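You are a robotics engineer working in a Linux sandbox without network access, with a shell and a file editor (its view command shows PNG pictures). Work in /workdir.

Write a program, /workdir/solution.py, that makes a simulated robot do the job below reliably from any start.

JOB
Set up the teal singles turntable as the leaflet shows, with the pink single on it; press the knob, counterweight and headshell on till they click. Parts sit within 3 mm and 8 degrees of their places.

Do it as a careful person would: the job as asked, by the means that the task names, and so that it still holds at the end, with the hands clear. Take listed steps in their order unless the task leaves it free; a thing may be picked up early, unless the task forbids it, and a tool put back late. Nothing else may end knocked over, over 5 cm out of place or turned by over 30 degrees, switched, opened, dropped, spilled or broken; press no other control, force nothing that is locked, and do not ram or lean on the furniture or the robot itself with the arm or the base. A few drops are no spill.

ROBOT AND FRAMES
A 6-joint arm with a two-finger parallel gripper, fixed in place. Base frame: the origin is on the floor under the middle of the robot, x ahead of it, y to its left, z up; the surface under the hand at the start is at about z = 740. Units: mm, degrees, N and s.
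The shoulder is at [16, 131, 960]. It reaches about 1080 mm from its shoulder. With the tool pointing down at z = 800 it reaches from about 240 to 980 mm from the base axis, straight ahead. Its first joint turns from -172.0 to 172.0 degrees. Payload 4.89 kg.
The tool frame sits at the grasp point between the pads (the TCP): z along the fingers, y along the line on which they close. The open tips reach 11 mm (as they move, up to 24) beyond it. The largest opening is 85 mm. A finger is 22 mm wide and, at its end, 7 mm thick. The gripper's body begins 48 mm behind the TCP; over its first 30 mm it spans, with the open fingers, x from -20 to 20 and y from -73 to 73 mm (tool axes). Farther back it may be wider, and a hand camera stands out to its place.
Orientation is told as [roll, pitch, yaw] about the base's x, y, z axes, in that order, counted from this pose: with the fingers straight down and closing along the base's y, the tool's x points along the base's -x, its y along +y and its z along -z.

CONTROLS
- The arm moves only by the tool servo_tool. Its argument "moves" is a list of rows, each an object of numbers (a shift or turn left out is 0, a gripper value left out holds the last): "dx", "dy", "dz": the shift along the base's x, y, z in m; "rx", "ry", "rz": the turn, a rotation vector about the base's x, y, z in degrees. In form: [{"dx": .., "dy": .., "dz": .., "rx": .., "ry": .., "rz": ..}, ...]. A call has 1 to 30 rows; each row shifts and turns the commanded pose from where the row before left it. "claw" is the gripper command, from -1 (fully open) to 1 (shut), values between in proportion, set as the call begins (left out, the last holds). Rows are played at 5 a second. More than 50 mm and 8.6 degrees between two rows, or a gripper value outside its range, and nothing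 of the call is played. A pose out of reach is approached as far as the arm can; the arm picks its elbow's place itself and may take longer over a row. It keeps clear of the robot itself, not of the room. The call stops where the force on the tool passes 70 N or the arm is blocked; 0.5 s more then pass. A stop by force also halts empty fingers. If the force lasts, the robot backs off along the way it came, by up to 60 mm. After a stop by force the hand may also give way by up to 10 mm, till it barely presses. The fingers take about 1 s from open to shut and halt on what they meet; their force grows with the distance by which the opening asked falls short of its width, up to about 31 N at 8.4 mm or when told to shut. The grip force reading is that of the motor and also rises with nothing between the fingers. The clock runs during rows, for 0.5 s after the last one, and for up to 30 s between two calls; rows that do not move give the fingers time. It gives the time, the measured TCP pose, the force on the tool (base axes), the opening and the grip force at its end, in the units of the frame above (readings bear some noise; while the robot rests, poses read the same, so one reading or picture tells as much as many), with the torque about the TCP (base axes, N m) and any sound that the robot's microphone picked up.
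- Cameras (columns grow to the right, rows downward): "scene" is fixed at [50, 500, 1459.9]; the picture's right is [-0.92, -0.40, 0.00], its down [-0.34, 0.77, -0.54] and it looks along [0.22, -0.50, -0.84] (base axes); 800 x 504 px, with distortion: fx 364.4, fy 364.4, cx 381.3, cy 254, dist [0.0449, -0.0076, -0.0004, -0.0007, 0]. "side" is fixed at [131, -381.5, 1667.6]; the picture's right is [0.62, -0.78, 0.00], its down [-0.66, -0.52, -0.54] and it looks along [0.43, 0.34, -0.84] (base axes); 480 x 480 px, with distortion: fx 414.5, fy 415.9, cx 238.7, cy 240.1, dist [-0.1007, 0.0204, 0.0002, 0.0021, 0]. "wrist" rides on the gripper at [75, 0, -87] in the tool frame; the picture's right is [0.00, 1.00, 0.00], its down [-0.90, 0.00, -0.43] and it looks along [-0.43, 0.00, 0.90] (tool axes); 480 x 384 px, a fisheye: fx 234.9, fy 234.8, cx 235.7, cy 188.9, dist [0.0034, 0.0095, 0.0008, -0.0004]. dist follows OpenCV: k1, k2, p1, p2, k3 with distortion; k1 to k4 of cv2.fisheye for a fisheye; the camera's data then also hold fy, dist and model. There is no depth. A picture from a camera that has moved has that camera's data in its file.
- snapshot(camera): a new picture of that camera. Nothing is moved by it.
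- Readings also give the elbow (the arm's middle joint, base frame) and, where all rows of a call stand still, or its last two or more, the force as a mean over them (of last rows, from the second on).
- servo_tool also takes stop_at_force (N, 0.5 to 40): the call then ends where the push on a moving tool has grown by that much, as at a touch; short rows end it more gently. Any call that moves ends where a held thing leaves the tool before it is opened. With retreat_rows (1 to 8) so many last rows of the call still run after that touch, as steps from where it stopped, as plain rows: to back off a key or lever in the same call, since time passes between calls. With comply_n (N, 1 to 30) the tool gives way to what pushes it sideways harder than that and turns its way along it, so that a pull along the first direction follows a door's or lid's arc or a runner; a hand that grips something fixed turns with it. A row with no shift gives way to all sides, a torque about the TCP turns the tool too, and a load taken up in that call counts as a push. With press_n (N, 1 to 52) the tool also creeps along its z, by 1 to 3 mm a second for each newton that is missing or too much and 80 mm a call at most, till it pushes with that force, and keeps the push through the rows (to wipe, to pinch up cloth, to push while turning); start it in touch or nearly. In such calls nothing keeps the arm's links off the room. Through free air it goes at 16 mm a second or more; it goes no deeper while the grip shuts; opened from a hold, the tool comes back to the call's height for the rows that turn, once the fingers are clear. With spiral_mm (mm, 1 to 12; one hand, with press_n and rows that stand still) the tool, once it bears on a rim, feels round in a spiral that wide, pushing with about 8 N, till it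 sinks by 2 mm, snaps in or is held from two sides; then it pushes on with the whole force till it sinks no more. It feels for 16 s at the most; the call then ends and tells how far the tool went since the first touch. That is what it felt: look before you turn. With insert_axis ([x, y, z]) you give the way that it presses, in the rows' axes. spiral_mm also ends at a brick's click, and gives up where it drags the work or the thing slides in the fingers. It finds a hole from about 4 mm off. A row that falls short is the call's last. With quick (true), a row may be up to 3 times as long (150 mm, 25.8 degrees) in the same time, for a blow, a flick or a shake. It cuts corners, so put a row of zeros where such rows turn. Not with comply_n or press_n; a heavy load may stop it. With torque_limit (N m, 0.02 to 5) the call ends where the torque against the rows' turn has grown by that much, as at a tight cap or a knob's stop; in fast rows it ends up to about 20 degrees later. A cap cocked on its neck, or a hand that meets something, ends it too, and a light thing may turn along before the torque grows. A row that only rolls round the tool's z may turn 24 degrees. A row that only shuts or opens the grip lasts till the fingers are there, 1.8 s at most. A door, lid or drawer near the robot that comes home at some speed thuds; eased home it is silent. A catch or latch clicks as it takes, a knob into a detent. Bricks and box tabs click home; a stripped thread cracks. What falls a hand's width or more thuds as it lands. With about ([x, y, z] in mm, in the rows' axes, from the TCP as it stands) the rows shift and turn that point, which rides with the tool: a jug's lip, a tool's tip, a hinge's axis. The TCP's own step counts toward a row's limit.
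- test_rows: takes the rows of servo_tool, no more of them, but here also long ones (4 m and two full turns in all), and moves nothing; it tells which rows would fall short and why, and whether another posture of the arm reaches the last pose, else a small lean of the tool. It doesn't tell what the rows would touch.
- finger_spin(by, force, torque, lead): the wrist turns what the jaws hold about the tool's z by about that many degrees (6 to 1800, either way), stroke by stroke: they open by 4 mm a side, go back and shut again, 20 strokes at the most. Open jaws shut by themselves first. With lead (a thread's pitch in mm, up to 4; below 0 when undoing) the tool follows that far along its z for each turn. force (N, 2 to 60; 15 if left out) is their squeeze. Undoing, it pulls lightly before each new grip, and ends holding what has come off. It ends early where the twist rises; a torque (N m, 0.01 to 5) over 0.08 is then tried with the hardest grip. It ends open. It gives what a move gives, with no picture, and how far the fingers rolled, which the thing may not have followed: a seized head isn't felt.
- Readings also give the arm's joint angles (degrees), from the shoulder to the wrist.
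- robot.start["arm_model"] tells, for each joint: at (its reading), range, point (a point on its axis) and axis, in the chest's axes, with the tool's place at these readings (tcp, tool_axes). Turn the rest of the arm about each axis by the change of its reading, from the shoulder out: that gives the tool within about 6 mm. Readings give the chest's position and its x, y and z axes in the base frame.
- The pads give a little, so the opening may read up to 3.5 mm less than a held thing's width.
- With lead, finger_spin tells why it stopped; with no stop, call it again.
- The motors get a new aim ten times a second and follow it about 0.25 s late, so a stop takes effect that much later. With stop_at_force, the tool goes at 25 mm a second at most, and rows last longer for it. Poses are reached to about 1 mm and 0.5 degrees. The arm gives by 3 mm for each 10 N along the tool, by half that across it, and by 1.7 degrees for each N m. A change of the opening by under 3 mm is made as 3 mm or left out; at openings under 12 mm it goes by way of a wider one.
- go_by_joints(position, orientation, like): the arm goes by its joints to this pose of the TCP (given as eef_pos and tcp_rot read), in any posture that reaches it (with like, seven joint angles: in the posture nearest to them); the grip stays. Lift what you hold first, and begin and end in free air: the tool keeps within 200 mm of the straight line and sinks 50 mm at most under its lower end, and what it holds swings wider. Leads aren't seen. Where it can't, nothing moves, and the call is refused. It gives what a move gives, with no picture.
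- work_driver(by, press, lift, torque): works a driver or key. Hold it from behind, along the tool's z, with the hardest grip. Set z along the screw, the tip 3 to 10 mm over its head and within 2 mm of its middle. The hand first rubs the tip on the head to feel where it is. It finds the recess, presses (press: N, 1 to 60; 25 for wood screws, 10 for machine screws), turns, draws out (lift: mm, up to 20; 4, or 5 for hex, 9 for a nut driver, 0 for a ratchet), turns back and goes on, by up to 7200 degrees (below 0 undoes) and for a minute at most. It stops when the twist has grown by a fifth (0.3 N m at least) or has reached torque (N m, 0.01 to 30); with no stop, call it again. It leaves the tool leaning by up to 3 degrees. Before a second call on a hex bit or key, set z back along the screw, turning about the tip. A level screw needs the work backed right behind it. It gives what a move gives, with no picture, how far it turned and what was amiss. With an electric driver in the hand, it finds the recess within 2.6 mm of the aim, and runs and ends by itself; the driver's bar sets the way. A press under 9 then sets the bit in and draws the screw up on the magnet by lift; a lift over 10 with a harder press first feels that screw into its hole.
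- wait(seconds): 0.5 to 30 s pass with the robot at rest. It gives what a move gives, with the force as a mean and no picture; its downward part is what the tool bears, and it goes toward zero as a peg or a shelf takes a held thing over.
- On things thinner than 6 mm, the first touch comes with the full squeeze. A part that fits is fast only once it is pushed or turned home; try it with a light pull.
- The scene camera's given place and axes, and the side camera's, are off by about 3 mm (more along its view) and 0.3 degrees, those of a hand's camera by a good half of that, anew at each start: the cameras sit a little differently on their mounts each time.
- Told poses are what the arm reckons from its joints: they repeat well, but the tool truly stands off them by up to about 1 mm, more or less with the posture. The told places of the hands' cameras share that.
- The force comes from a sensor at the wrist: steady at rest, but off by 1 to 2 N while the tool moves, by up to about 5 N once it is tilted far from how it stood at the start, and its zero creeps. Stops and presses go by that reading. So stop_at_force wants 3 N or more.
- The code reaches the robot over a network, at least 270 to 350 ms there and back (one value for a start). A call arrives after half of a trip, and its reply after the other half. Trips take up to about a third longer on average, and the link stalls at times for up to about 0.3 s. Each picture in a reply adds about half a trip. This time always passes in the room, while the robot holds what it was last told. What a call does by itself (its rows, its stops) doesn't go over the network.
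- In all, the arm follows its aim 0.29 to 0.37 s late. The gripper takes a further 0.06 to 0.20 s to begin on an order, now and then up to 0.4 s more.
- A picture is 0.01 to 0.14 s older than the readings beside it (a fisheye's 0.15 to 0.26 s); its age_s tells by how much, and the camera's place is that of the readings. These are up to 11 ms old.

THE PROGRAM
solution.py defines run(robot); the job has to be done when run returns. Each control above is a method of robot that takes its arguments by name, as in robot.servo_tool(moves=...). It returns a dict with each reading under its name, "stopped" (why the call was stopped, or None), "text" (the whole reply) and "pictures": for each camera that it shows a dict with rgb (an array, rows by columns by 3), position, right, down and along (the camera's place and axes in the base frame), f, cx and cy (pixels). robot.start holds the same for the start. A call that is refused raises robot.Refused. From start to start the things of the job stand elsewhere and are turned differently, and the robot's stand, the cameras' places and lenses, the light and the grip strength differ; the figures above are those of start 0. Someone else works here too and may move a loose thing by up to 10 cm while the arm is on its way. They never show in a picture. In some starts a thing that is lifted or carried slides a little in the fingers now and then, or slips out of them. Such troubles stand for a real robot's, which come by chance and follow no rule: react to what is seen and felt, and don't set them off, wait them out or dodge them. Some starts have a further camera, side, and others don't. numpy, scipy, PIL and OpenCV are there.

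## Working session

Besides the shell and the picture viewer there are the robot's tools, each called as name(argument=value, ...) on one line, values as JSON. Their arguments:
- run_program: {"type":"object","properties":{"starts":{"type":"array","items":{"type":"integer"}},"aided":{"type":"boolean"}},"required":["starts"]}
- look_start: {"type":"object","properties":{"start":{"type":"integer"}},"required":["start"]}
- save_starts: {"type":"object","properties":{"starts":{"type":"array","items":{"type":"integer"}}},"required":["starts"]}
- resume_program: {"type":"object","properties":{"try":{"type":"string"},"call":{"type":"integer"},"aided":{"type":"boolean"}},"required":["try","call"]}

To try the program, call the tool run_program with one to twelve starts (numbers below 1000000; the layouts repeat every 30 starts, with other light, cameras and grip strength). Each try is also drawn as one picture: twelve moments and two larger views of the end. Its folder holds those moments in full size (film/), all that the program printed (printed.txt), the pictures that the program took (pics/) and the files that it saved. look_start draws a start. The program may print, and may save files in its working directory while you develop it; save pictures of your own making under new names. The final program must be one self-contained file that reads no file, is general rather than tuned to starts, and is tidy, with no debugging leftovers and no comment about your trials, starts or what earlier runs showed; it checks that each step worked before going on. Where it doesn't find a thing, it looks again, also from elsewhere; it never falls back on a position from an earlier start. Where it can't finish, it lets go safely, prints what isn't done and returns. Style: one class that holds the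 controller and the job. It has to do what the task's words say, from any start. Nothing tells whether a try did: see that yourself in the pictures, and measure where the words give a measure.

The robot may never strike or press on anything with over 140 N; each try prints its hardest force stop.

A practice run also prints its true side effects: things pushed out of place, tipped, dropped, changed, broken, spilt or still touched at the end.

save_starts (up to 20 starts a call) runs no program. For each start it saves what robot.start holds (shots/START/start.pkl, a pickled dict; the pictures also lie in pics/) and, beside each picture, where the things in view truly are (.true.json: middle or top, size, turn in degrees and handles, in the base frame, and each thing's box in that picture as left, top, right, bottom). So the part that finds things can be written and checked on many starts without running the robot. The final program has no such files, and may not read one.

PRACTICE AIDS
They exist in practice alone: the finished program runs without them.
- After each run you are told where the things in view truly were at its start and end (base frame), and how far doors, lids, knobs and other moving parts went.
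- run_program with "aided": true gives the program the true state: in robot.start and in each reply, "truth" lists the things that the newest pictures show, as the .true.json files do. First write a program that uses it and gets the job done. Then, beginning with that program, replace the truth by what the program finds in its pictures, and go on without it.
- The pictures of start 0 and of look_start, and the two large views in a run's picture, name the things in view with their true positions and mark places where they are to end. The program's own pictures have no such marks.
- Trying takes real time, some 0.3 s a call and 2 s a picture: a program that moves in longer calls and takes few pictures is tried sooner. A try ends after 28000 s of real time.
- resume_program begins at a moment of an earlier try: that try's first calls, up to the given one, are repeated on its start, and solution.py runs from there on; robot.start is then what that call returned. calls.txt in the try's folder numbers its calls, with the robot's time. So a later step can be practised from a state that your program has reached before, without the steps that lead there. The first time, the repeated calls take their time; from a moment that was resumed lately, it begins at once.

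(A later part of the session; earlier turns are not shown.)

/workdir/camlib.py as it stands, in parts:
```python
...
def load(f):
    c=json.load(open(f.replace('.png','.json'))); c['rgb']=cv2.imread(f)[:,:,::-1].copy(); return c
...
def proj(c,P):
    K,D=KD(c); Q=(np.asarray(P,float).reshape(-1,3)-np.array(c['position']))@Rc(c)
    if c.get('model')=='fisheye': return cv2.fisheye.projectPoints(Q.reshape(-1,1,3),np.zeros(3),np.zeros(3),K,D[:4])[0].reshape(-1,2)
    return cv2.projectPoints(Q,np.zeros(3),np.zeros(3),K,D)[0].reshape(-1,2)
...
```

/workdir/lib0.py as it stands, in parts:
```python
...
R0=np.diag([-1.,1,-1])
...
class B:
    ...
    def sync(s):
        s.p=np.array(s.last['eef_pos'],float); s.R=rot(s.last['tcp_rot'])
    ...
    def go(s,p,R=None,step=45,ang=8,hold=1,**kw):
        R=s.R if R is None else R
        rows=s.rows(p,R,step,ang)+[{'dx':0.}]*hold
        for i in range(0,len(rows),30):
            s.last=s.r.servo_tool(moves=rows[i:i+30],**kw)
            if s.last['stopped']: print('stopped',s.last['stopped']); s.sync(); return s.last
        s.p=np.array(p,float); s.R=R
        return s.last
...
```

```bash
cd /workdir; mkdir -p src; cat > src/a_geom.py <<'E'
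"""Assembles the teal singles turntable from its loose parts, in the leaflet's order.

Every part has a small solid model. The models are fitted to the hand camera's pictures, grips are
planned against them, and each fit is made by feel and then checked by eye. Units: mm, degrees, N.
"""
from types import SimpleNamespace

import cv2
import numpy as np
from scipy.spatial.transform import Rotation

X, Y, Z = np.eye(3)


# ---------------------------------------------------------------- poses (4 x 4 matrices)

def unit(v):
    v = np.asarray(v, float)
    return v / np.maximum(np.linalg.norm(v, axis=-1, keepdims=True), 1e-9)


def pose(rotation=np.eye(3), position=(0, 0, 0)):
    T = np.eye(4)
    T[:3, :3], T[:3, 3] = rotation, position
    return T


def shift(*v):
    return pose(position=np.ravel(v))


def turn(axis, degrees):
    return pose(Rotation.from_rotvec(np.asarray(axis, float) * degrees, degrees=True).as_matrix())


def inverse(T):
    return pose(T[:3, :3].T, -T[:3, :3].T @ T[:3, 3])


def apply(T, points):
    return np.asarray(points, float) @ T[:3, :3].T + T[:3, 3]


def rotation_vector(R):
    return Rotation.from_matrix(R).as_rotvec(degrees=True)


def angle_between(a, b):
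    return float(np.degrees(np.arccos(np.clip(unit(a) @ unit(b), -1, 1))))


def heading(v):
    return float(np.degrees(np.arctan2(v[1], v[0])))


def wrap(degrees):
    return (degrees + 180) % 360 - 180


def swing(a, b):
    """The shortest turn that takes direction a to direction b."""
    axis = np.cross(a, b)
    if np.linalg.norm(axis) < 1e-8:
        axis = np.cross(a, X if abs(unit(a)[0]) < 0.9 else Y)
    return turn(unit(axis), angle_between(a, b))


def about(point, T):
    return shift(point) @ T @ shift(-np.asarray(point))


def blend(A, B, t):
    R = turn(rotation_vector(B[:3, :3] @ A[:3, :3].T), t)[:3, :3] @ A[:3, :3]
    return pose(R, A[:3, 3] + t * (B[:3, 3] - A[:3, 3]))


def apart(A, B):
    """Distance and angle between two poses."""
    return (float(np.linalg.norm(A[:3, 3] - B[:3, 3])),
            float(np.linalg.norm(rotation_vector(A[:3, :3] @ B[:3, :3].T))))


# ---------------------------------------------------------------- solid models

ALONG_Y = turn(X, -90)


def rod(radius, low, high, at=(0, 0), tone=None, top=None, frame=np.eye(4), drawn=True):
    """A cylinder or cone along the z of frame; drawn tells whether its edges show in pictures."""
    return SimpleNamespace(round=True, T=frame @ shift(*at, (low + high) / 2), tone=tone, drawn=drawn,
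                           half=np.array([radius, radius, (high - low) / 2]), top=top or radius)


def block(x, y, z, tone=None, frame=np.eye(4), drawn=True):
    span = np.array([x, y, z], float)
    return SimpleNamespace(round=False, T=frame @ shift(span.mean(1)), tone=tone, drawn=drawn,
                           half=(span[:, 1] - span[:, 0]) / 2)


def ring(radius, z, at=(0, 0), frame=np.eye(4)):
    """Points and tangents of a circular edge."""
    a = np.linspace(0, 2 * np.pi, int(np.clip(radius * 3, 12, 72)), endpoint=False)
    points = np.c_[at[0] + radius * np.cos(a), at[1] + radius * np.sin(a), np.full_like(a, z)]
    return np.c_[apply(frame, points), np.c_[-np.sin(a), np.cos(a), 0 * a] @ frame[:3, :3].T]


def line(a, b):
    """Points and tangents of a straight edge."""
    a, b = np.array(a, float), np.array(b, float)
    n = int(np.clip(np.linalg.norm(b - a) / 2.5, 2, 24))
    t = (np.arange(n)[:, None] + 0.5) / n
    return np.c_[a + t * (b - a), np.tile(unit(b - a), (n, 1))]


def solid_edges(s):
    if s.round:
        return [ring(s.half[0], -s.half[2], frame=s.T), ring(s.top, s.half[2], frame=s.T)]
    corners = [np.array([x, y, z]) for x in (-1, 1) for y in (-1, 1) for z in (-1, 1)]
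    return [line(apply(s.T, c * s.half), apply(s.T, (c + 2 * axis) * s.half))
            for c in corners for axis in np.eye(3) if c @ axis < 0]


def solid_skin(s, spacing):
    """Points on a solid's surface with their normals, about spacing apart."""
    def steps(half):
        n = max(1, int(round(2 * half / spacing)))
        return (np.arange(n) + 0.5) * 2 * half / n - half
    rows = []
    for k in ([2] if s.round else range(3)):
        i, j = (k + 1) % 3, (k + 2) % 3
        u, v = (g.ravel() for g in np.meshgrid(steps(s.half[i]), steps(s.half[j])))
        for side in (-1, 1):
            face = np.zeros((len(u), 6))
            face[:, i], face[:, j], face[:, k], face[:, 3 + k] = u, v, side * s.half[k], side
            rows.append(face[np.hypot(u, v) < (s.top if side > 0 else s.half[0])] if s.round else face)
    if s.round:
        for z in steps(s.half[2]):
            r = np.interp(z, [-s.half[2], s.half[2]], [s.half[0], s.top])
            a = steps(np.pi * r) / r
            rows.append(np.c_[r * np.cos(a), r * np.sin(a), 0 * a + z, np.cos(a), np.sin(a), 0 * a])
    rows = np.vstack(rows)
    return np.c_[apply(s.T, rows[:, :3]), rows[:, 3:] @ s.T[:3, :3].T]


def pack(placed):
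    """Stacks (pose, solid) pairs for distance and sight tests."""
    T = np.array([inverse(P @ s.T) for P, s in placed]).reshape(-1, 4, 4)
    return SimpleNamespace(R=T[:, :3, :3], t=T[:, :3, 3],
                           half=np.array([s.half for _, s in placed]).reshape(-1, 3),
                           core=np.array([min(s.half[0], s.top) if s.round else 0 for _, s in placed]),
                           round=np.array([s.round for _, s in placed], bool))


def local_points(solids, points):
    return np.asarray(points, float).reshape(-1, 3) @ solids.R.transpose(0, 2, 1) + solids.t[:, None]


def distance(solids, points):
    """Signed distance from each point to the nearest solid."""
    q = np.abs(local_points(solids, points))
    r = solids.round
    q[r, :, 0], q[r, :, 1] = np.hypot(q[r, :, 0], q[r, :, 1]), -1e3
    q -= solids.half[:, None]
    return (np.linalg.norm(np.maximum(q, 0), axis=2) + np.minimum(q.max(2), 0)).min(0, initial=1e3)


def hidden(solids, points, eye, grow=-0.3):
    """Which points a solid hides from the eye."""
    p = local_points(solids, points)
    d = local_points(solids, eye) - p + 1e-9
    half = solids.half[:, None] + grow
    a, b = (-half - p) / d, (half - p) / d
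    enter, leave = np.minimum(a, b).max(2), np.maximum(a, b).min(2)
    dd, pd = (d[..., :2] ** 2).sum(2), (p[..., :2] * d[..., :2]).sum(2)
    root = pd ** 2 - dd * ((p[..., :2] ** 2).sum(2) - (solids.core[:, None] + grow) ** 2)
    width = np.sqrt(np.maximum(root, 0))
    r = solids.round[:, None]
    enter = np.where(r, np.maximum(enter, (-pd - width) / dd), enter)
    leave = np.where(r, np.minimum(leave, (-pd + width) / dd), leave)
    return ((enter < leave) & (leave > 0) & (enter < 1)).any(0)


def model(solids, marks=(), symmetric=False):
    """A thing's solids with its edges (marks are further ones), its skin and its outermost points."""
    body = pack([(np.eye(4), s) for s in solids])
    edges = np.vstack([e for s in solids if s.drawn for e in solid_edges(s)] + list(marks))
    hull = np.vstack([e for s in solids for e in solid_edges(s)])[:, :3]
    size = float(np.linalg.norm(np.ptp(hull, axis=0)))
    skins = [solid_skin(s, max(2.5, size / 40)) for s in solids]
    tones = np.concatenate([[s.tone or ''] * len(k) for s, k in zip(solids, skins)])
    skin = np.vstack(skins)
    outside = distance(body, skin[:, :3] + 0.3 * skin[:, 3:]) > 0
    return SimpleNamespace(solids=solids, body=body, edges=edges, hull=hull, size=size, symmetric=symmetric,
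                           skin=skin[outside], tones=tones[outside], middle=(hull.min(0) + hull.max(0)) / 2)
E
cat > src/b_models.py <<'E'


TABLE_Z, BOARD_Z, DECK_Z = 740.0, 750.0, 790.0

MODELS = {
    'base': model(
        [block((-140, 140), (-110, 110), (-30, 0), 'teal', drawn=False), rod(10, 0, 1, (-40, 0), 'gold'),
         rod(2.3, 0, 10, (-40, 36.6)), rod(2.5, 0, 10, (-40, 55)), rod(3, 0, 10, (58, -86)),
         rod(13, 0, 10, (95, 50), 'black'), rod(5, 10, 35, (95, 50)), rod(3.5, 0, 33, (95, -30), 'black'),
         block((86, 104), (-33, -27), (33, 48), drawn=False)], [ring(4.3, 1, (-40, 0))]),
    'hub': model([rod(25, 0, 9, tone='gold'), rod(3.5, 9, 33), rod(4, -24, 0)], symmetric=True),
    'wheel': model([rod(15, 0, 10)], [ring(r, z) for r in (11, 3) for z in (0, 10)], symmetric=True),
    'platter': model([rod(75, 0, 16)], [ring(61, 16), ring(3.8, 16), ring(15, 16, (45, 0)), ring(15, 16, (-45, 0))]),
    'adapter': model([rod(18.5, 0, 8, tone='orange'), rod(18.5, 8, 13, tone='orange', top=14)],
                     [ring(3.8, 13), ring(3.8, 0)], symmetric=True),
    'knob': model([rod(11, 0, 16, tone='cream')], [ring(3.5, 0)], symmetric=True),
    'tonearm': model([rod(10, 0, 40, tone='black'), rod(6.5, 10, 20, (0, -31), 'black', frame=ALONG_Y),
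                      rod(4, 20, 36, (0, -31), frame=ALONG_Y), rod(4, -104, -10, (0, -31), frame=ALONG_Y),
                      block((-5.5, 5.5), (-114, -104), (25.5, 36.5), 'black')]),
    'headshell': model([block((-8, 8), (-36, -8), (1, 5), 'black'), block((-7, 7), (-33, -8), (-12, 1), 'red'),
                        block((-5.5, 5.5), (-8, 0), (-5, 5), 'black'), block((-2.5, 2.5), (0, 8), (-2.5, 2.5))]),
    'weight': model([rod(13, -9, 9, tone='steel')], [ring(4.5, -9), ring(4.5, 9)], symmetric=True),
    'single': model([rod(87.5, 0, 2)], [ring(45, 2), ring(19, 2)], symmetric=True),
}
E
cat > src/c_vision.py <<'E'


# ---------------------------------------------------------------- pictures

def to_pixels(view, points):
    """Projects base-frame points into a fisheye view; also returns which of them it shows."""
    q = (np.asarray(points, float) - view.T[:3, 3]) @ view.T[:3, :3]
    r = np.maximum(np.hypot(q[..., 0], q[..., 1]), 1e-9)
    theta = np.arctan2(r, q[..., 2])
    t2 = theta * theta
    k = view.dist
    scale = theta * (1 + t2 * (k[0] + t2 * (k[1] + t2 * (k[2] + t2 * k[3])))) / r
    uv = q[..., :2] * scale[..., None] * view.focal + view.centre
    return uv, (theta < 1.08) & (uv > 4).all(-1) & (uv < np.array(view.image.shape[1::-1]) - 5).all(-1)


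def sample(image, uv):
    flat = uv.reshape(-1, 1, 2) if uv.ndim < 3 else uv.reshape(len(uv), -1, 2)
    if not flat.size:
        return np.zeros(uv.shape[:-1] + image.shape[2:], np.float32)
    out = cv2.remap(image, flat.astype(np.float32), None, cv2.INTER_LINEAR, borderMode=cv2.BORDER_REPLICATE)
    return out.reshape(uv.shape[:-1] + image.shape[2:])


def outline(shape, T, view):
    """The edge points of a thing at T that a view shows: places, pixels and normals in the picture."""
    eye = apply(inverse(T), view.T[:3, 3])
    rows = [shape.edges]
    for s in shape.solids:
        if s.round and s.drawn and s.half[2] > 1.4:
            e = (eye - s.T[:3, 3]) @ s.T[:3, :3]
            slope = (s.top - s.half[0]) / (2 * s.half[2])
            cosine = ((s.top + s.half[0]) / 2 + slope * e[2]) / max(np.hypot(e[0], e[1]), 1e-6)
            for side in (-1, 1) if abs(cosine) < 1 else ():
                a = np.arctan2(e[1], e[0]) + side * np.arccos(cosine)
                out = np.array([np.cos(a), np.sin(a), 0])
                rows.append(line(*apply(s.T, [out * s.half[0] - s.half[2] * Z, out * s.top + s.half[2] * Z])))
    rows = np.vstack(rows)
    rows = rows[~hidden(shape.body, rows[:, :3], eye)]
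    points = apply(T, rows[:, :3])
    uv, shown = to_pixels(view, points)
    tangent = to_pixels(view, points + 0.2 * rows[:, 3:] @ T[:3, :3].T)[0] - uv
    shown &= sample(view.clear, uv) > 0.99
    if view.blockers is not None:
        shown &= ~hidden(view.blockers, points, view.T[:3, 3], 0.5)
    return points[shown], uv[shown], unit(tangent[shown]) @ np.array([[0, 1], [-1, 0]])


def find_edges(view, uv, normal, reach):
    """Searches along each normal for a colour edge; returns its offset in pixels and its strength."""
    step = 0.5 if reach < 4 else 1.0
    offsets = np.arange(-reach - step, reach + 1.5 * step, step)
    slopes = sample(view.slopes, uv[:, None] + offsets[None, :, None] * normal[:, None])
    slopes = np.concatenate([slopes, sample(view.slopes_down, uv[:, None] + offsets[None, :, None] * normal[:, None])], 2)
    nx, ny = normal[:, None, :1], normal[:, None, 1:]
    across = np.linalg.norm(slopes[..., :3] * nx + slopes[..., 3:] * ny, axis=2)
    along = np.linalg.norm(slopes[..., :3] * ny - slopes[..., 3:] * nx, axis=2)
    inner = across[:, 1:-1]
    peak = (inner >= across[:, :-2]) & (inner >= across[:, 2:])
    strength = np.maximum(inner - 0.7 * along[:, 1:-1] - view.grain, 0) * peak
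    strength = strength / (strength + 3)
    best = np.argmax(strength * np.exp(-(offsets[1:-1] / reach) ** 2), 1)
    i = np.arange(len(uv))
    a, b, c = across[i, best], across[i, best + 1], across[i, best + 2]
    return offsets[best + 1] + step * np.clip(0.5 * (a - c) / np.minimum(a - 2 * b + c, -1e-6), -1, 1), strength[i, best]


def edge_equations(shape, T, view, reach, pivot):
    """How each edge's offset answers to a shift of the thing and a turn about pivot; offsets; weights."""
    points, uv, normal = outline(shape, T, view)
    offset, strength = find_edges(view, uv, normal, reach)
    pull = ((to_pixels(view, points[:, None] + 0.1 * np.eye(3))[0] - uv[:, None]) * normal[:, None]).sum(2) / 0.1
    weight = strength / (1 + (offset / (0.3 * reach)) ** 2)
    return np.c_[pull, np.radians(np.cross(points - pivot, pull))], offset, weight


def moved(T, step, pivot):
    return shift(step[:3]) @ about(pivot, turn(step[3:], 1)) @ T


def fit(shape, T, views, reaches=(6, 4, 3, 2, 2, 1.5, 1.5), prior=None):
    """Refines a thing's pose on its edges. prior is (pose, 6 x 6 stiffness of shift and turn)."""
    for reach in reaches:
        pivot = apply(T, shape.middle)
        H, g = np.diag([0.3] * 3 + [0.03] * 3), np.zeros(6)
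        for view in views:
            J, offset, weight = edge_equations(shape, T, view, reach, pivot)
            H, g = H + (J.T * weight) @ J, g + (J.T * weight) @ offset
        if prior is not None:
            P, stiffness = prior
            H = H + stiffness
            g = g + stiffness @ np.r_[apply(P, shape.middle) - pivot, rotation_vector(P[:3, :3] @ T[:3, :3].T)]
        T = moved(T, np.linalg.solve(H, g), pivot)
    return T
E
cat > dev.py <<'E'
import glob,json,sys,os,pickle
def build(pat='src/[a-c]_*.py'):
    return ''.join(open(f).read() for f in sorted(glob.glob('/workdir/'+pat)))
exec(compile(build(),'built','exec'))
MOUNT0=pose(np.array([[0,1,0],[-.9028,0,-.43],[-.43,0,.9028]]).T,[75,0,-87])
def ortho(R):
    u,_,v=np.linalg.svd(R); return u@v
def mkview(f,corr=np.eye(4)):
    c=json.load(open(f.replace('.png','.json'))); rgb=cv2.imread(f)[:,:,::-1].copy()
    T=pose(ortho(np.array([c['right'],c['down'],c['along']]).T),c['position'])
    lab=cv2.cvtColor(rgb.astype(np.float32)/255,cv2.COLOR_RGB2Lab)*np.float32([1,1.3,1.3])
    sm=cv2.GaussianBlur(lab,(0,0),.6)
    clear=np.ones(rgb.shape[:2],np.float32); clear[215:,:168]=0; clear[215:,305:]=0; clear[320:]=0
    return SimpleNamespace(T=T@corr,T0=T,dist=c['dist'],focal=np.array([c['f'],c['fy']]),centre=np.array([c['cx'],c['cy']]),image=lab,rgb=rgb,
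      slopes=cv2.Scharr(sm,-1,1,0)/32,slopes_down=cv2.Scharr(sm,-1,0,1)/32,grain=.5,clear=clear,blockers=None)
def overlay(shape,T,view,S=380,half=None,draw=True):
    uv=to_pixels(view,apply(T,shape.hull))[0]; c=(uv.min(0)+uv.max(0))/2; h=half or np.ptp(uv,axis=0).max()*.6+4
    k=S/(2*h); im=cv2.warpAffine(view.rgb[:,:,::-1].copy(),np.array([[k,0,S/2-k*c[0]],[0,k,S/2-k*c[1]]]),(S,S),flags=cv2.INTER_CUBIC)
    if draw:
      for p in outline(shape,T,view)[1]:
        cv2.circle(im,tuple(int(x) for x in np.round(((p-c)*k+S/2)*8)),8,(255,0,255),-1,cv2.LINE_AA,3)
    return im[::-1,::-1].copy()
def sheet(ims,cols,out):
    h=max(i.shape[0] for i in ims); w=max(i.shape[1] for i in ims); rows=(len(ims)+cols-1)//cols
    M=np.zeros((rows*h,cols*w,3),np.uint8)
    for k,i in enumerate(ims): M[k//cols*h:k//cols*h+i.shape[0],k%cols*w:k%cols*w+i.shape[1]]=i
    cv2.imwrite(out,M)
def show(T): return f"{T[:3,3].round(2)} z{T[:3,2].round(3)} yaw {heading(T[:3,0]):.1f}"
E
cat > t1.py <<'E'
from dev import *
import time
F=sorted(glob.glob('runs/005_start9/pics/*wrist.png'))[1:]
V=[mkview(f) for f in F]
I=dict(hub=(shift(675,305,778),range(0,4)),wheel=(shift(641,358,750),range(4,8)),platter=(shift(820,235,750)@turn(Z,-82),range(8,12)),
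 adapter=(shift(583,160,754)@turn(Y,-26)@shift(0,0,-6.5),range(12,16)),base=(shift(740,-50,790)@turn(Z,-90),range(16,32)),
 headshell=(shift(632,-339,762)@turn(Z,-10),range(36,40)),tonearm=(shift(692,-295,750),range(40,48)),single=(shift(822,-350,795),range(48,52)),knob=(shift(709,-493,740),range(52,56)),weight=(shift(631,-299,763)@ALONG_Y,[34,40,41,42]))
if __name__=='__main__':
  ims=[]
  for k,(T,r) in I.items():
    t=time.time(); T=fit(MODELS[k],T,[V[i] for i in r]); print(k,show(T),round(time.time()-t,3))
    if k in sys.argv: ims+=[overlay(MODELS[k],T,V[i]) for i in list(r)[:4]]
  sheet(ims,4,'v/a.png')
E
python3 t1.py hub adapter headshell tonearm
```

```text
hub [674.93 305.18 778.41] z[0.018 0.003 1.   ] yaw -1.0 0.032
wheel [641.04 358.13 749.68] z[-0.005 -0.     1.   ] yaw -0.1 0.024
platter [819.98 235.   749.62] z[ 0.005 -0.001  1.   ] yaw -81.8 0.038
adapter [586.48 160.11 747.65] z[-0.448  0.001  0.894] yaw 0.3 0.027
base [740.11 -50.29 790.05] z[-0.004  0.002  1.   ] yaw -90.0 0.232
headshell [ 631.89 -340.62  761.12] z[0.022 0.015 1.   ] yaw -9.7 0.021
tonearm [ 691.48 -295.76  749.39] z[0.012 0.001 1.   ] yaw -0.1 0.082
single [ 821.84 -350.49  794.52] z[ 0.005 -0.001  1.   ] yaw -7.1 0.034
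knob [ 708.41 -493.42  739.26] z[0.007 0.009 1.   ] yaw -0.1 0.022
weight [ 631.34 -299.69  762.85] z[ 0.007  1.    -0.008] yaw -0.4 0.018
```

View /workdir/v/a.png

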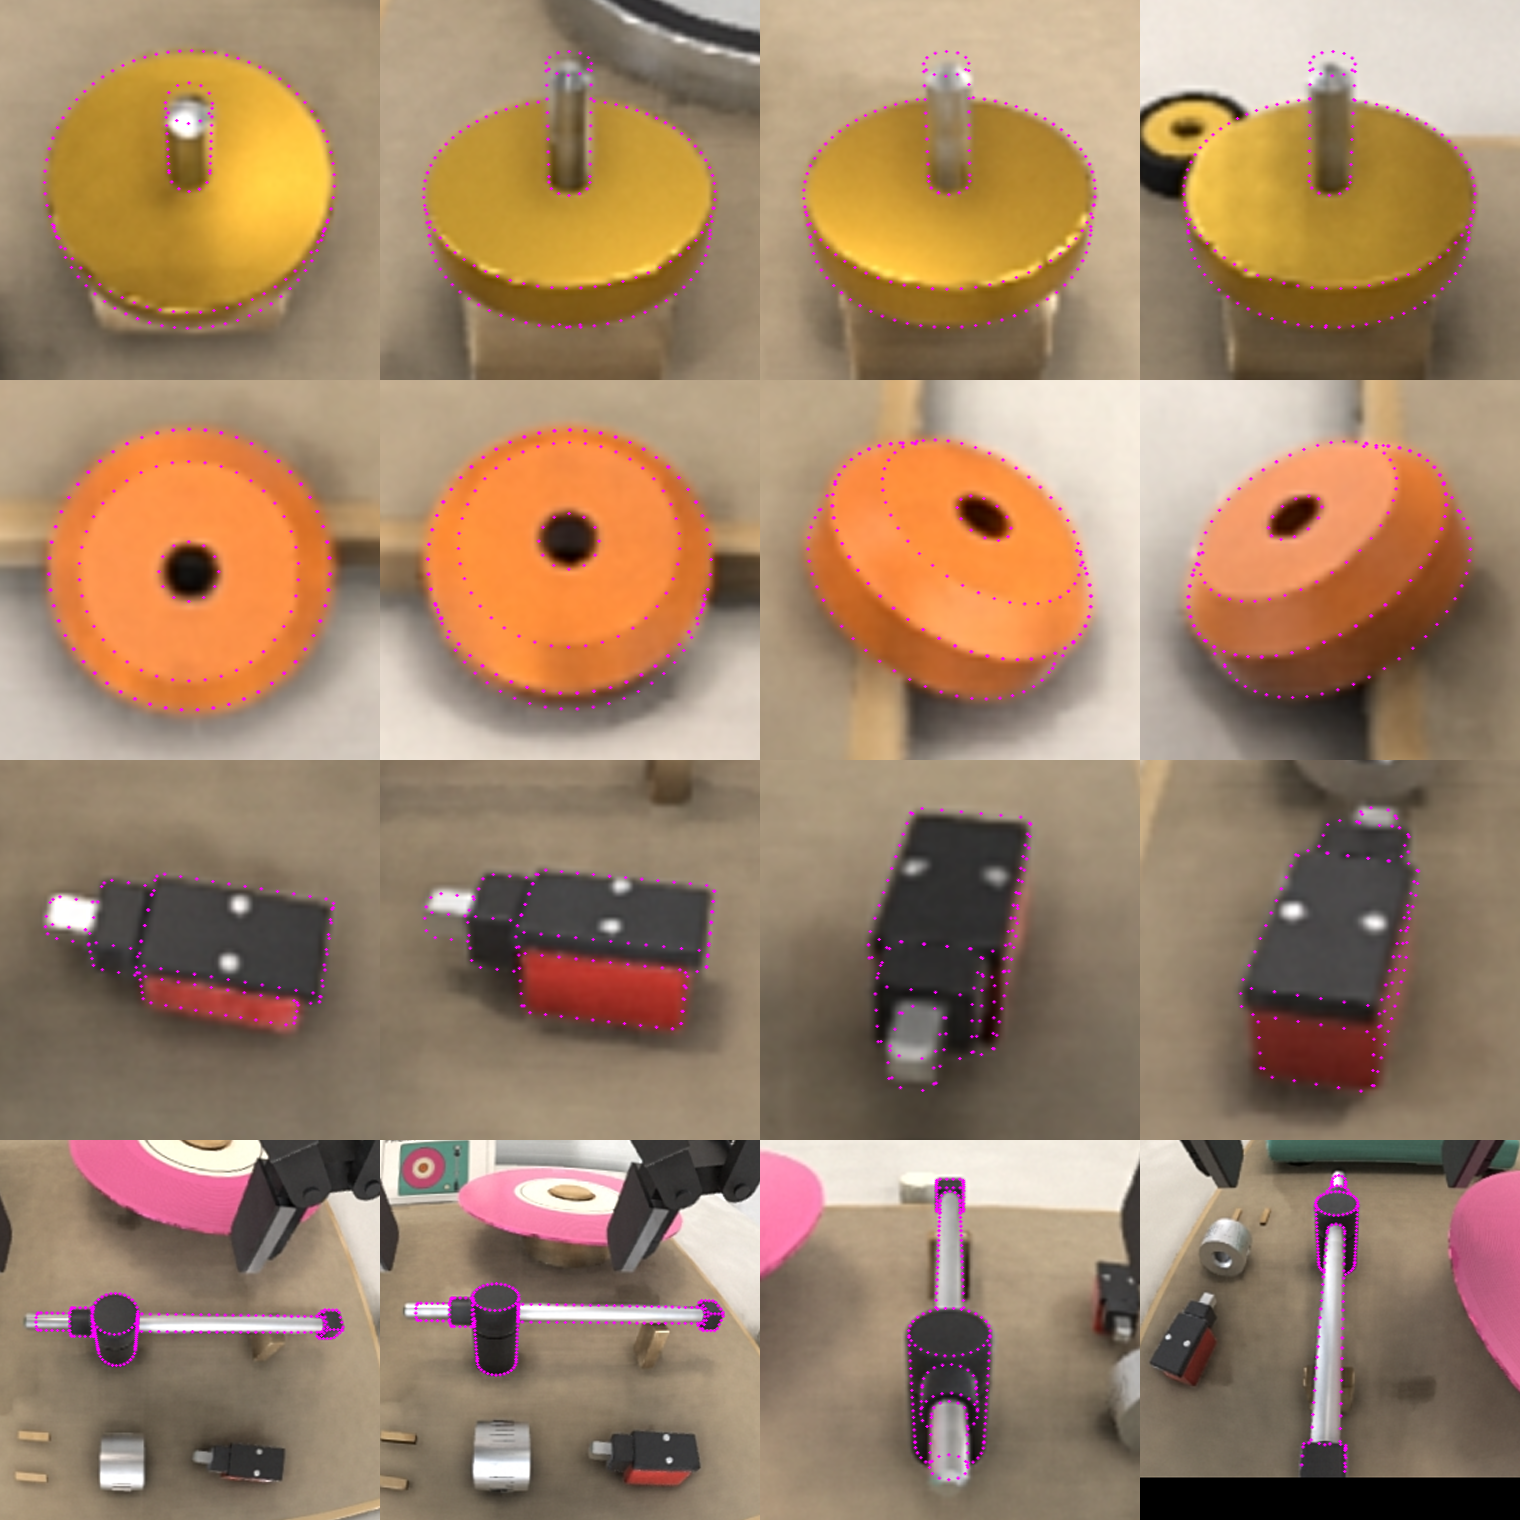

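```bash
cd /workdir; cat > t2.py <<'E'
from t1 import *
from scipy.optimize import minimize
def calib(items,iters=6):
    corr=np.eye(4); tot=np.zeros(6)
    for it in range(iters):
        n=len(items); H=np.zeros((6*n+6,)*2); g=np.zeros(6*n+6); H[:6*n,:6*n]=np.eye(6*n)*.01
        pr=np.diag([.25]*3+[25]*3)*.3; H[-6:,-6:]=pr; g[-6:]=-pr@tot
        for k,(sh,T,vs) in enumerate(items):
            pv=apply(T,sh.middle)
            for v in vs:
                J,o,w=edge_equations(sh,T,v,2 if it>1 else 4,pv); R=v.T[:3,:3]
                Jc=-np.c_[J[:,:3]@R,(J[:,3:]+np.radians(np.cross(pv-v.T[:3,3],J[:,:3])))@R]
                ix=np.r_[6*k:6*k+6,6*n:6*n+6]; A=np.c_[J,Jc]; H[np.ix_(ix,ix)]+=(A.T*w)@A; g[ix]+=(A.T*w)@o
        s=np.linalg.solve(H,g); tot+=s[-6:]; corr=shift(tot[:3])@turn(tot[3:],1)
        for k,itm in enumerate(items): itm[1]=moved(itm[1],s[6*k:6*k+6],apply(itm[1],itm[0].middle))
        for v in V: v.T=v.T0@corr
    print('mount',tot.round(3)); return corr
items={k:[MODELS[k],fit(MODELS[k],T,[V[i] for i in r]),[V[i] for i in r]] for k,(T,r) in I.items()}
calib([items['base']]); calib([items['platter']]); calib([items['single']]);corr=calib(list(items.values()))
for k,i in items.items(): print(k,show(i[1]))
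def energy(sh,T,vs):
    e=0;n=0
    for v in vs:
        p,uv,nm=outline(sh,T,v)
        a=np.linalg.norm(sample(v.slopes,uv)*nm[:,:1]+sample(v.slopes_down,uv)*nm[:,1:],axis=1); e+=np.sqrt(a+1).sum(); n+=len(a)
    return e/max(n,1)
def edgemodel(sh,solids=(),marks=()):
    m=SimpleNamespace(**vars(sh)); m.solids=list(solids); m.edges=np.vstack([e for s in solids for e in solid_edges(s)]+list(marks))
    m.body=pack([(np.eye(4),s) for s in (solids or sh.solids)]); return m
def opt(name,f,p0,vs=None):
    sh,T,v=items[name]; vs=vs or v
    r=minimize(lambda p:-energy(edgemodel(sh,*f(*p)),T,vs),p0,method='Nelder-Mead',options=dict(initial_simplex=np.vstack([p0,p0+.7*np.eye(len(p0))]),xatol=.02,fatol=1e-4,maxfev=900))
    print(name,np.round(p0,1),'->',r.x.round(2),round(-r.fun,2))
if __name__=='__main__':
  opt('hub',lambda r,a,b,r2,t:([rod(r,a,b),rod(r2,b,t)],[]),[25,0,9,3.5,31.5])
  opt('wheel',lambda r,a,b,r2,r3:([rod(r,a,b)],[ring(r2,b),ring(r3,b)]),[15,0,10,11,3])
  opt('platter',lambda r,a,b,r2,r3,r4,d:([rod(r,a,b)],[ring(r2,b),ring(r3,b),ring(r4,b,(d,0)),ring(r4,b,(-d,0))]),[75,0,16,61,3.8,15,45])
  opt('platter',lambda z:([],[ring(15,z,(45,0)),ring(15,z,(-45,0))]),[10.]) if 0 else 0
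  opt('adapter',lambda r,a,b,c,r2,r3:([rod(r,a,b),rod(r,b,c,top=r2)],[ring(r3,c)]),[18.5,0,8,13,14,3.8])
  opt('knob',lambda r,a,b:([rod(r,a,b)],[]),[11,0,16])
  opt('weight',lambda r,a,b,r2:([rod(r,a,b)],[ring(r2,a),ring(r2,b)]),[13,-9,9,4.5])
  opt('single',lambda r,r2,r3,z:([rod(r,z-2,z)],[ring(r2,z),ring(r3,z)]),[87.5,45,19,2])
  opt('tonearm',lambda r,a,b,z,r2,y2,r3,y3,r4,w,y4,y5:([rod(r,a,b),rod(r2,10,y2,(0,-z),frame=ALONG_Y),rod(r3,y2,y3,(0,-z),frame=ALONG_Y),rod(r4,y4,-10,(0,-z),frame=ALONG_Y),block((-w,w),(y5,y4),(z-w,z+w))],[]),[10,0,40,31,6.5,19,4,40,4,5.5,-104,-114])
  opt('headshell',lambda w,y0,y1,z0,z1,w2,y2,y3,z2,w3,z3,z4,y4,w4,y5,z5:([block((-w,w),(y0,y1),(z0,z1)),block((-w2,w2),(y2,y3),(z2,z0)),block((-w3,w3),(y1,y4),(z3,z4)),block((-w4,w4),(y4,y5),(z5-w4,z5+w4))],[]),[8,-36,-8,1,5,7,-33,-8,-12,5.5,-5,5,0,2.5,8,0])
  opt('base',lambda r,x,y,z,r2:([rod(r,0,z,(x,y))],[ring(r2,z,(x,y))]),[10,-40,0,1,4.3])
  for p in ([2.3,-40,36.6,10],[2.5,-40,55,10],[3,58,-86,10],[13,95,50,10],[5,95,50,35],[3.5,95,-30,33]):
    opt('base',lambda r,x,y,z:([rod(r,0,z,(x,y))],[]),p)
E
python3 t2.py
```

```text
mount [ 0.127  0.165 -0.851 -0.113 -0.106 -0.067]
mount [-0.652  0.33  -1.247 -0.161  0.172 -0.108]
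mount [-0.357 -0.315 -1.011 -0.251  0.102 -0.158]
mount [ 0.16  -0.007 -0.973 -0.191 -0.097 -0.063]
hub [675.15 305.13 778.96] z[0.007 0.002 1.   ] yaw -3.1
wheel [641.14 358.05 750.33] z[-0.01   0.001  1.   ] yaw -0.2
platter [820.03 234.85 750.36] z[0.    0.001 1.   ] yaw -82.0
adapter [586.53 160.04 748.33] z[-0.447  0.001  0.895] yaw 1.4
base [740.16 -50.37 790.85] z[-0.006  0.003  1.   ] yaw -90.0
headshell [ 631.84 -340.72  761.88] z[0.019 0.011 1.   ] yaw -9.6
tonearm [ 691.49 -295.81  750.06] z[0.011 0.003 1.   ] yaw -0.1
single [ 821.8  -350.57  795.34] z[ 0.001 -0.001  1.   ] yaw -2.6
knob [ 708.44 -493.51  739.94] z[0.008 0.008 1.   ] yaw -0.3
weight [ 631.11 -299.84  763.66] z[ 0.007  1.    -0.013] yaw -0.4
hub [25.   0.   9.   3.5 31.5] -> [24.83  0.32  8.86  3.29 30.07] 3.46
wheel [15  0 10 11  3] -> [14.94  0.19  9.89 11.14  3.14] 4.08
platter [75.   0.  16.  61.   3.8 15.  45. ] -> [74.98  0.86 15.95 61.18  3.46 15.68 43.02] 3.93
adapter [18.5  0.   8.  13.  14.   3.8] -> [18.74  0.34  8.03 13.16 13.9   3.34] 3.68
knob [11  0 16] -> [10.88  0.22 15.98] 2.59
weight [13.  -9.   9.   4.5] -> [12.81 -9.16  9.15  5.88] 2.67
single [87.5 45.  19.   2. ] -> [87.55 44.71 19.    1.99] 4.55
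tonearm [  10.     0.    40.    31.     6.5   19.     4.    40.     4.     5.5
 -104.  -114. ] -> [  10.47    0.24   39.69   31.55    6.25   19.72    3.8    40.41    3.68
    5.43 -103.85 -114.86] 3.21
headshell [  8.  -36.   -8.    1.    5.    7.  -33.   -8.  -12.    5.5  -5.    5.
   0.    2.5   8.    0. ] -> [  7.87 -35.63  -8.13   1.21   4.64   7.68 -33.2   -8.82 -11.66   6.01
  -4.71   4.94   0.08   2.56   7.61   0.64] 3.16
base [ 10.  -40.    0.    1.    4.3] -> [  9.98 -40.05  -0.     0.91   3.95] 4.52
base [  2.3 -40.   36.6  10. ] -> [  2.22 -39.98  36.51   8.88] 3.94
base [  2.5 -40.   55.   10. ] -> [  2.82 -39.96  54.89   8.57] 2.93
base [  3  58 -86  10] -> [  2.89  57.88 -85.93   9.9 ] 3.02
base [13 95 50 10] -> [12.89 95.11 49.95 10.53] 3.26
base [ 5 95 50 35] -> [ 4.93 95.17 50.07 33.5 ] 2.37
base [  3.5  95.  -30.   33. ] -> [  3.79  95.05 -29.94  32.82] 3.37
```

```bash
cd /workdir; python3 - <<'E'
import pickle,numpy as np
for s in (0,1,2,13,28):
    st=pickle.load(open(f'shots/{s}/start.pkl','rb')); m=st['arm_model']; P=np.array(m['point']); A=np.array(m['axis'])
    n=A[1]; print(st['chest position'],P[0],'upper',np.linalg.norm(np.cross(P[3]-P[1],n)),'fore',np.linalg.norm(np.cross(P[4]-P[3],n)),'lat',(P[5]-P[0])@n,'d5',np.linalg.norm(P[6][:2]-P[5][:2]),'d6',P[5][2]-m['tcp'][2],(P[1]-P[0])@np.cross(n,[0,0,1]),m['at'],m['range'] if s==1 else '')
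E
cat lib0.py > solution.py; cat >> solution.py <<'E'
def P(tag,r): print(tag,{k:r[k] for k in ('t','stopped','eef_pos','tcp_rot','wrist_force','finger_gap','grip_force','joint angles')})
def run(robot):
    b=B(robot)
    b.go([500,-100,900],hold=2); b.sync()
    for c in (-.5,0,.3,.6,.8,1,.7,-1):
        r=robot.servo_tool(moves=[{'dx':0}]*3,claw=c); print(c,r['t'],r['finger_gap'],r['grip_force'])
    r=robot.servo_tool(moves=[{'dx':0}],claw=1); P('shut',r)
    b.go([500,-100,790],hold=2); 
    r=robot.servo_tool(moves=[{'dz':-.004}]*12,stop_at_force=4); print(r['text'])
    P('zero',robot.servo_tool(moves=[{'dx':0}]*3))
    P('down1',robot.servo_tool(moves=[{'dz':-.002},{'dx':0},{'dx':0}]))
    P('down1',robot.servo_tool(moves=[{'dz':-.002},{'dx':0},{'dx':0}]))
    P('zero',robot.servo_tool(moves=[{'dx':0}]*3))
    P('up2',robot.servo_tool(moves=[{'dz':.002},{'dx':0},{'dx':0}]))
    r=robot.servo_tool(moves=[{'dz':.02},{'dx':0},{'dx':0}]); P('up20',r)
    for i in range(3): P('x+.3',robot.servo_tool(moves=[{'dx':.0003},{'dx':0},{'dx':0}]))
    r=robot.servo_tool(moves=[{'dz':.02},{'dx':0}]); P('up20 h1',r); r=robot.wait(seconds=.5);P('wait',r)
    r=robot.servo_tool(moves=[{'dz':.045}]*4); P('up h0',r); r=robot.wait(seconds=.5);P('wait',r)
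    b.last=r; b.sync()
    print(robot.test_rows(moves=[dict(dx=.42,dy=.435,dz=(765-b.p[2])/1e3)]))
    print(robot.test_rows(moves=[dict(dx=.42,dy=.435,dz=(850-b.p[2])/1e3)]))
    # level tool, closing axis upright
    def level(az,pitch):
        z=np.array([np.cos(np.radians(az))*np.cos(np.radians(pitch)),np.sin(np.radians(az))*np.cos(np.radians(pitch)),-np.sin(np.radians(pitch))])
        x=unit(np.cross([0,0,1],z)); y=np.cross(z,x); return np.array([x,y,z]).T
    R=level(0,10); rpy=Rot.from_matrix(R@R0.T).as_euler('xyz',degrees=True)
    r=robot.go_by_joints(position=[650,-100,1050],orientation=list(rpy),like=[0,0,0,110,30,-90,90]); print(r['text']); b.last=r; b.sync()
    robot.snapshot(camera='side')
    for pitch,claw in ((10,.6),(10,1),(0,1),(20,.6),(15,.6)):
        b.go([520,-330,850],level(-20,pitch),claw=claw,hold=3); b.sync()
        r=robot.servo_tool(moves=[{'dz':-.004}]*25,stop_at_force=4); P((pitch,claw),r); b.last=r;b.sync(); robot.snapshot(camera='side')
        b.go(b.p+[0,0,40],hold=2); b.sync()
E
```

```text
[-0.1, 0.1, 960.0] [60.  0.  0.] upper 425.00522512493 fore 391.979887583778 lat 134.01658000000003 d5 99.89779777352453 d6 242.1 -0.01490000000000199 [18.72, -0.4, 0.0, 98.89, 98.45, 89.99, 18.7] 
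[0.1, 0.0, 960.0] [60.  0.  0.] upper 425.0298966617888 fore 392.0069247706266 lat 134.05023 d5 100.00579983180978 d6 242.0 -0.025619999999997933 [5.15, 0.5, 0.0, 102.5, 103.04, 89.97, 5.07] [[-170.0, 170.0], [-95.0, 112.0], [0.0, 0.0], [2.0, 164.0], [-66.0, 273.0], [-170.0, 170.0], [-175.0, 175.0]]
[0.0, -0.1, 959.9] [60.  0.  0.] upper 425.03333936919455 fore 392.0086610621751 lat 134.01661000000001 d5 99.75088972034285 d6 242.3 0.034159999999995035 [-55.41, -4.01, 0.0, 99.46, 95.29, 89.87, -55.26] 
[-0.0, 0.0, 960.0] [60.  0.  0.] upper 425.01272915665766 fore 391.9858348592367 lat 134.03364 d5 99.99219969577628 d6 242.1 0.010639999999999384 [18.2, 1.73, 0.0, 106.54, 108.27, 89.99, 18.19] 
[-0.0, 0.1, 959.8] [60.  0.  0.] upper 425.0404606522874 fore 392.01004924340845 lat 134.04356 d5 99.97839766669594 d6 242.1 0.012909999999995633 [21.87, -8.72, 0.0, 111.83, 103.09, 89.99, 21.88] 
```

run_program(starts=[9])

```text
start 9: the program ran to its end; ended at 92 s after 49 calls; force stops 0; side effects: none; picture: runs/006_start9/film.png
truly, at the start (base frame, mm): singles turntable middle [740.0, -50.0, 794.0], turned -90.0 degrees; spindle hub middle [675.0, 305.0, 782.0], turned -90.0 degrees; drive wheel middle [641.0, 358.0, 755.0], turned -179.0 degrees; small platter middle [820.0, 235.0, 758.0], turned -82.0 degrees; centre adapter middle [583.0, 160.0, 754.0], turned 126.0 degrees; pink vinyl single middle [822.0, -350.0, 796.0], turned -90.0 degrees; short tonearm middle [692.0, -337.0, 770.0], turned 0.0 degrees; red headshell middle [630.0, -354.0, 758.0], turned -10.0 degrees; tonearm counterweight middle [632.0, -255.0, 763.0], turned 0.0 degrees; cream speed knob middle [709.0, -493.0, 748.0], turned 42.0 degrees
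truly, at the end (base frame, mm): singles turntable middle [740.0, -50.0, 794.0], turned -90.0 degrees; spindle hub middle [675.0, 305.0, 782.0], turned -90.0 degrees; drive wheel middle [641.0, 358.0, 755.0], turned -179.0 degrees; small platter middle [820.0, 235.0, 758.0], turned -82.0 degrees; centre adapter middle [583.0, 160.0, 754.0], turned 126.0 degrees; pink vinyl single middle [822.0, -350.0, 796.0], turned -90.0 degrees; short tonearm middle [692.0, -337.0, 770.0], turned 0.0 degrees; red headshell middle [630.0, -354.0, 758.0], turned -10.0 degrees; tonearm counterweight middle [632.0, -255.0, 763.0], turned 0.0 degrees; cream speed knob middle [709.0, -493.0, 748.0], turned 42.0 degrees; beige felt board middle [760.0, -50.0, 770.0], turned -90.0 degrees
 end (1 is at the shoulder); short by 7.0 mm and 0.0 degrees; no clear posture reaches the last pose from here; it does with the tool turned by [21.0, -21.0, 0.0] degrees about the base axes)', 'pictures': {}}
t: 49.2
eef_pos: [650.0, -99.6, 1050.3]
tcp_rot: [80.2, 0.0, -90.0]
wrist_force: [3.6, -3.7, 3.3]
wrist_torque: [0.16, 0.54, 0.52]
finger_gap: 0.0
grip_force: 29.3
joint angles: [-37.3, 2.8, 0.0, 117.0, 17.6, -53.3, -97.4]
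elbow: [81.0, -7.0, 1384.0]
chest position: [-0.0, 0.0, 960.0]
chest axes: [[1.0, 0.0, 0.0], [0.0, 1.0, 0.0], [0.0, 0.0, 1.0]]
(10, 0.6) {'t': 57.0, 'stopped': "stopped in row 17: the force on the tool changed by as much as was asked; the commanded pose now lies on the row's line, as far along as the tool got", 'eef_pos': [520.8, -330.2, 791.1], 'tcp_rot': [79.7, 0.1, -110.0], 'wrist_force': [2.6, -4.5, 2.7], 'finger_gap': 16.8, 'grip_force': 0.1, 'joint angles': [-69.4, 34.7, 0.0, 130.3, 59.5, -41.7, -101.7]}
(10, 1) {'t': 65.1, 'stopped': "stopped in row 18: the force on the tool changed by as much as was asked; the commanded pose now lies on the row's line, as far along as the tool got", 'eef_pos': [520.2, -329.7, 788.4], 'tcp_rot': [79.5, 0.1, -110.0], 'wrist_force': [2.6, -4.4, 2.2], 'finger_gap': 0.0, 'grip_force': 30.5, 'joint angles': [-69.4, 35.0, 0.0, 130.3, 59.4, -41.7, -101.9]}
(0, 1) {'t': 72.9, 'stopped': "stopped in row 15: the force on the tool changed by as much as was asked; the commanded pose now lies on the row's line, as far along as the tool got", 'eef_pos': [519.6, -329.8, 800.7], 'tcp_rot': [89.5, -0.1, -109.9], 'wrist_force': [3.1, -4.5, 3.1], 'finger_gap': 0.0, 'grip_force': 30.2, 'joint angles': [-70.1, 38.7, 0.0, 134.4, 82.3, -39.9, -90.6]}
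(20, 0.6) {'t': 81.9, 'stopped': "stopped in row 21: the force on the tool changed by as much as was asked; the commanded pose now lies on the row's line, as far along as the tool got", 'eef_pos': [520.0, -329.8, 777.4], 'tcp_rot': [70.2, 0.0, -109.8], 'wrist_force': [2.8, -3.9, 2.7], 'finger_gap': 16.8, 'grip_force': 0.2, 'joint angles': [-68.1, 33.6, 0.0, 125.7, 40.8, -45.4, -110.9]}
(15, 0.6) {'t': 90.2, 'stopped': "stopped in row 19: the force on the tool changed by as much as was asked; the commanded pose now lies on the row's line, as far along as the tool got", 'eef_pos': [519.9, -329.8, 783.4], 'tcp_rot': [74.3, 0.0, -110.2], 'wrist_force': [2.8, -4.4, 2.7], 'finger_gap': 16.8, 'grip_force': 0.0, 'joint angles': [-68.7, 33.8, 0.0, 128.0, 48.8, -43.8, -107.0]}
```

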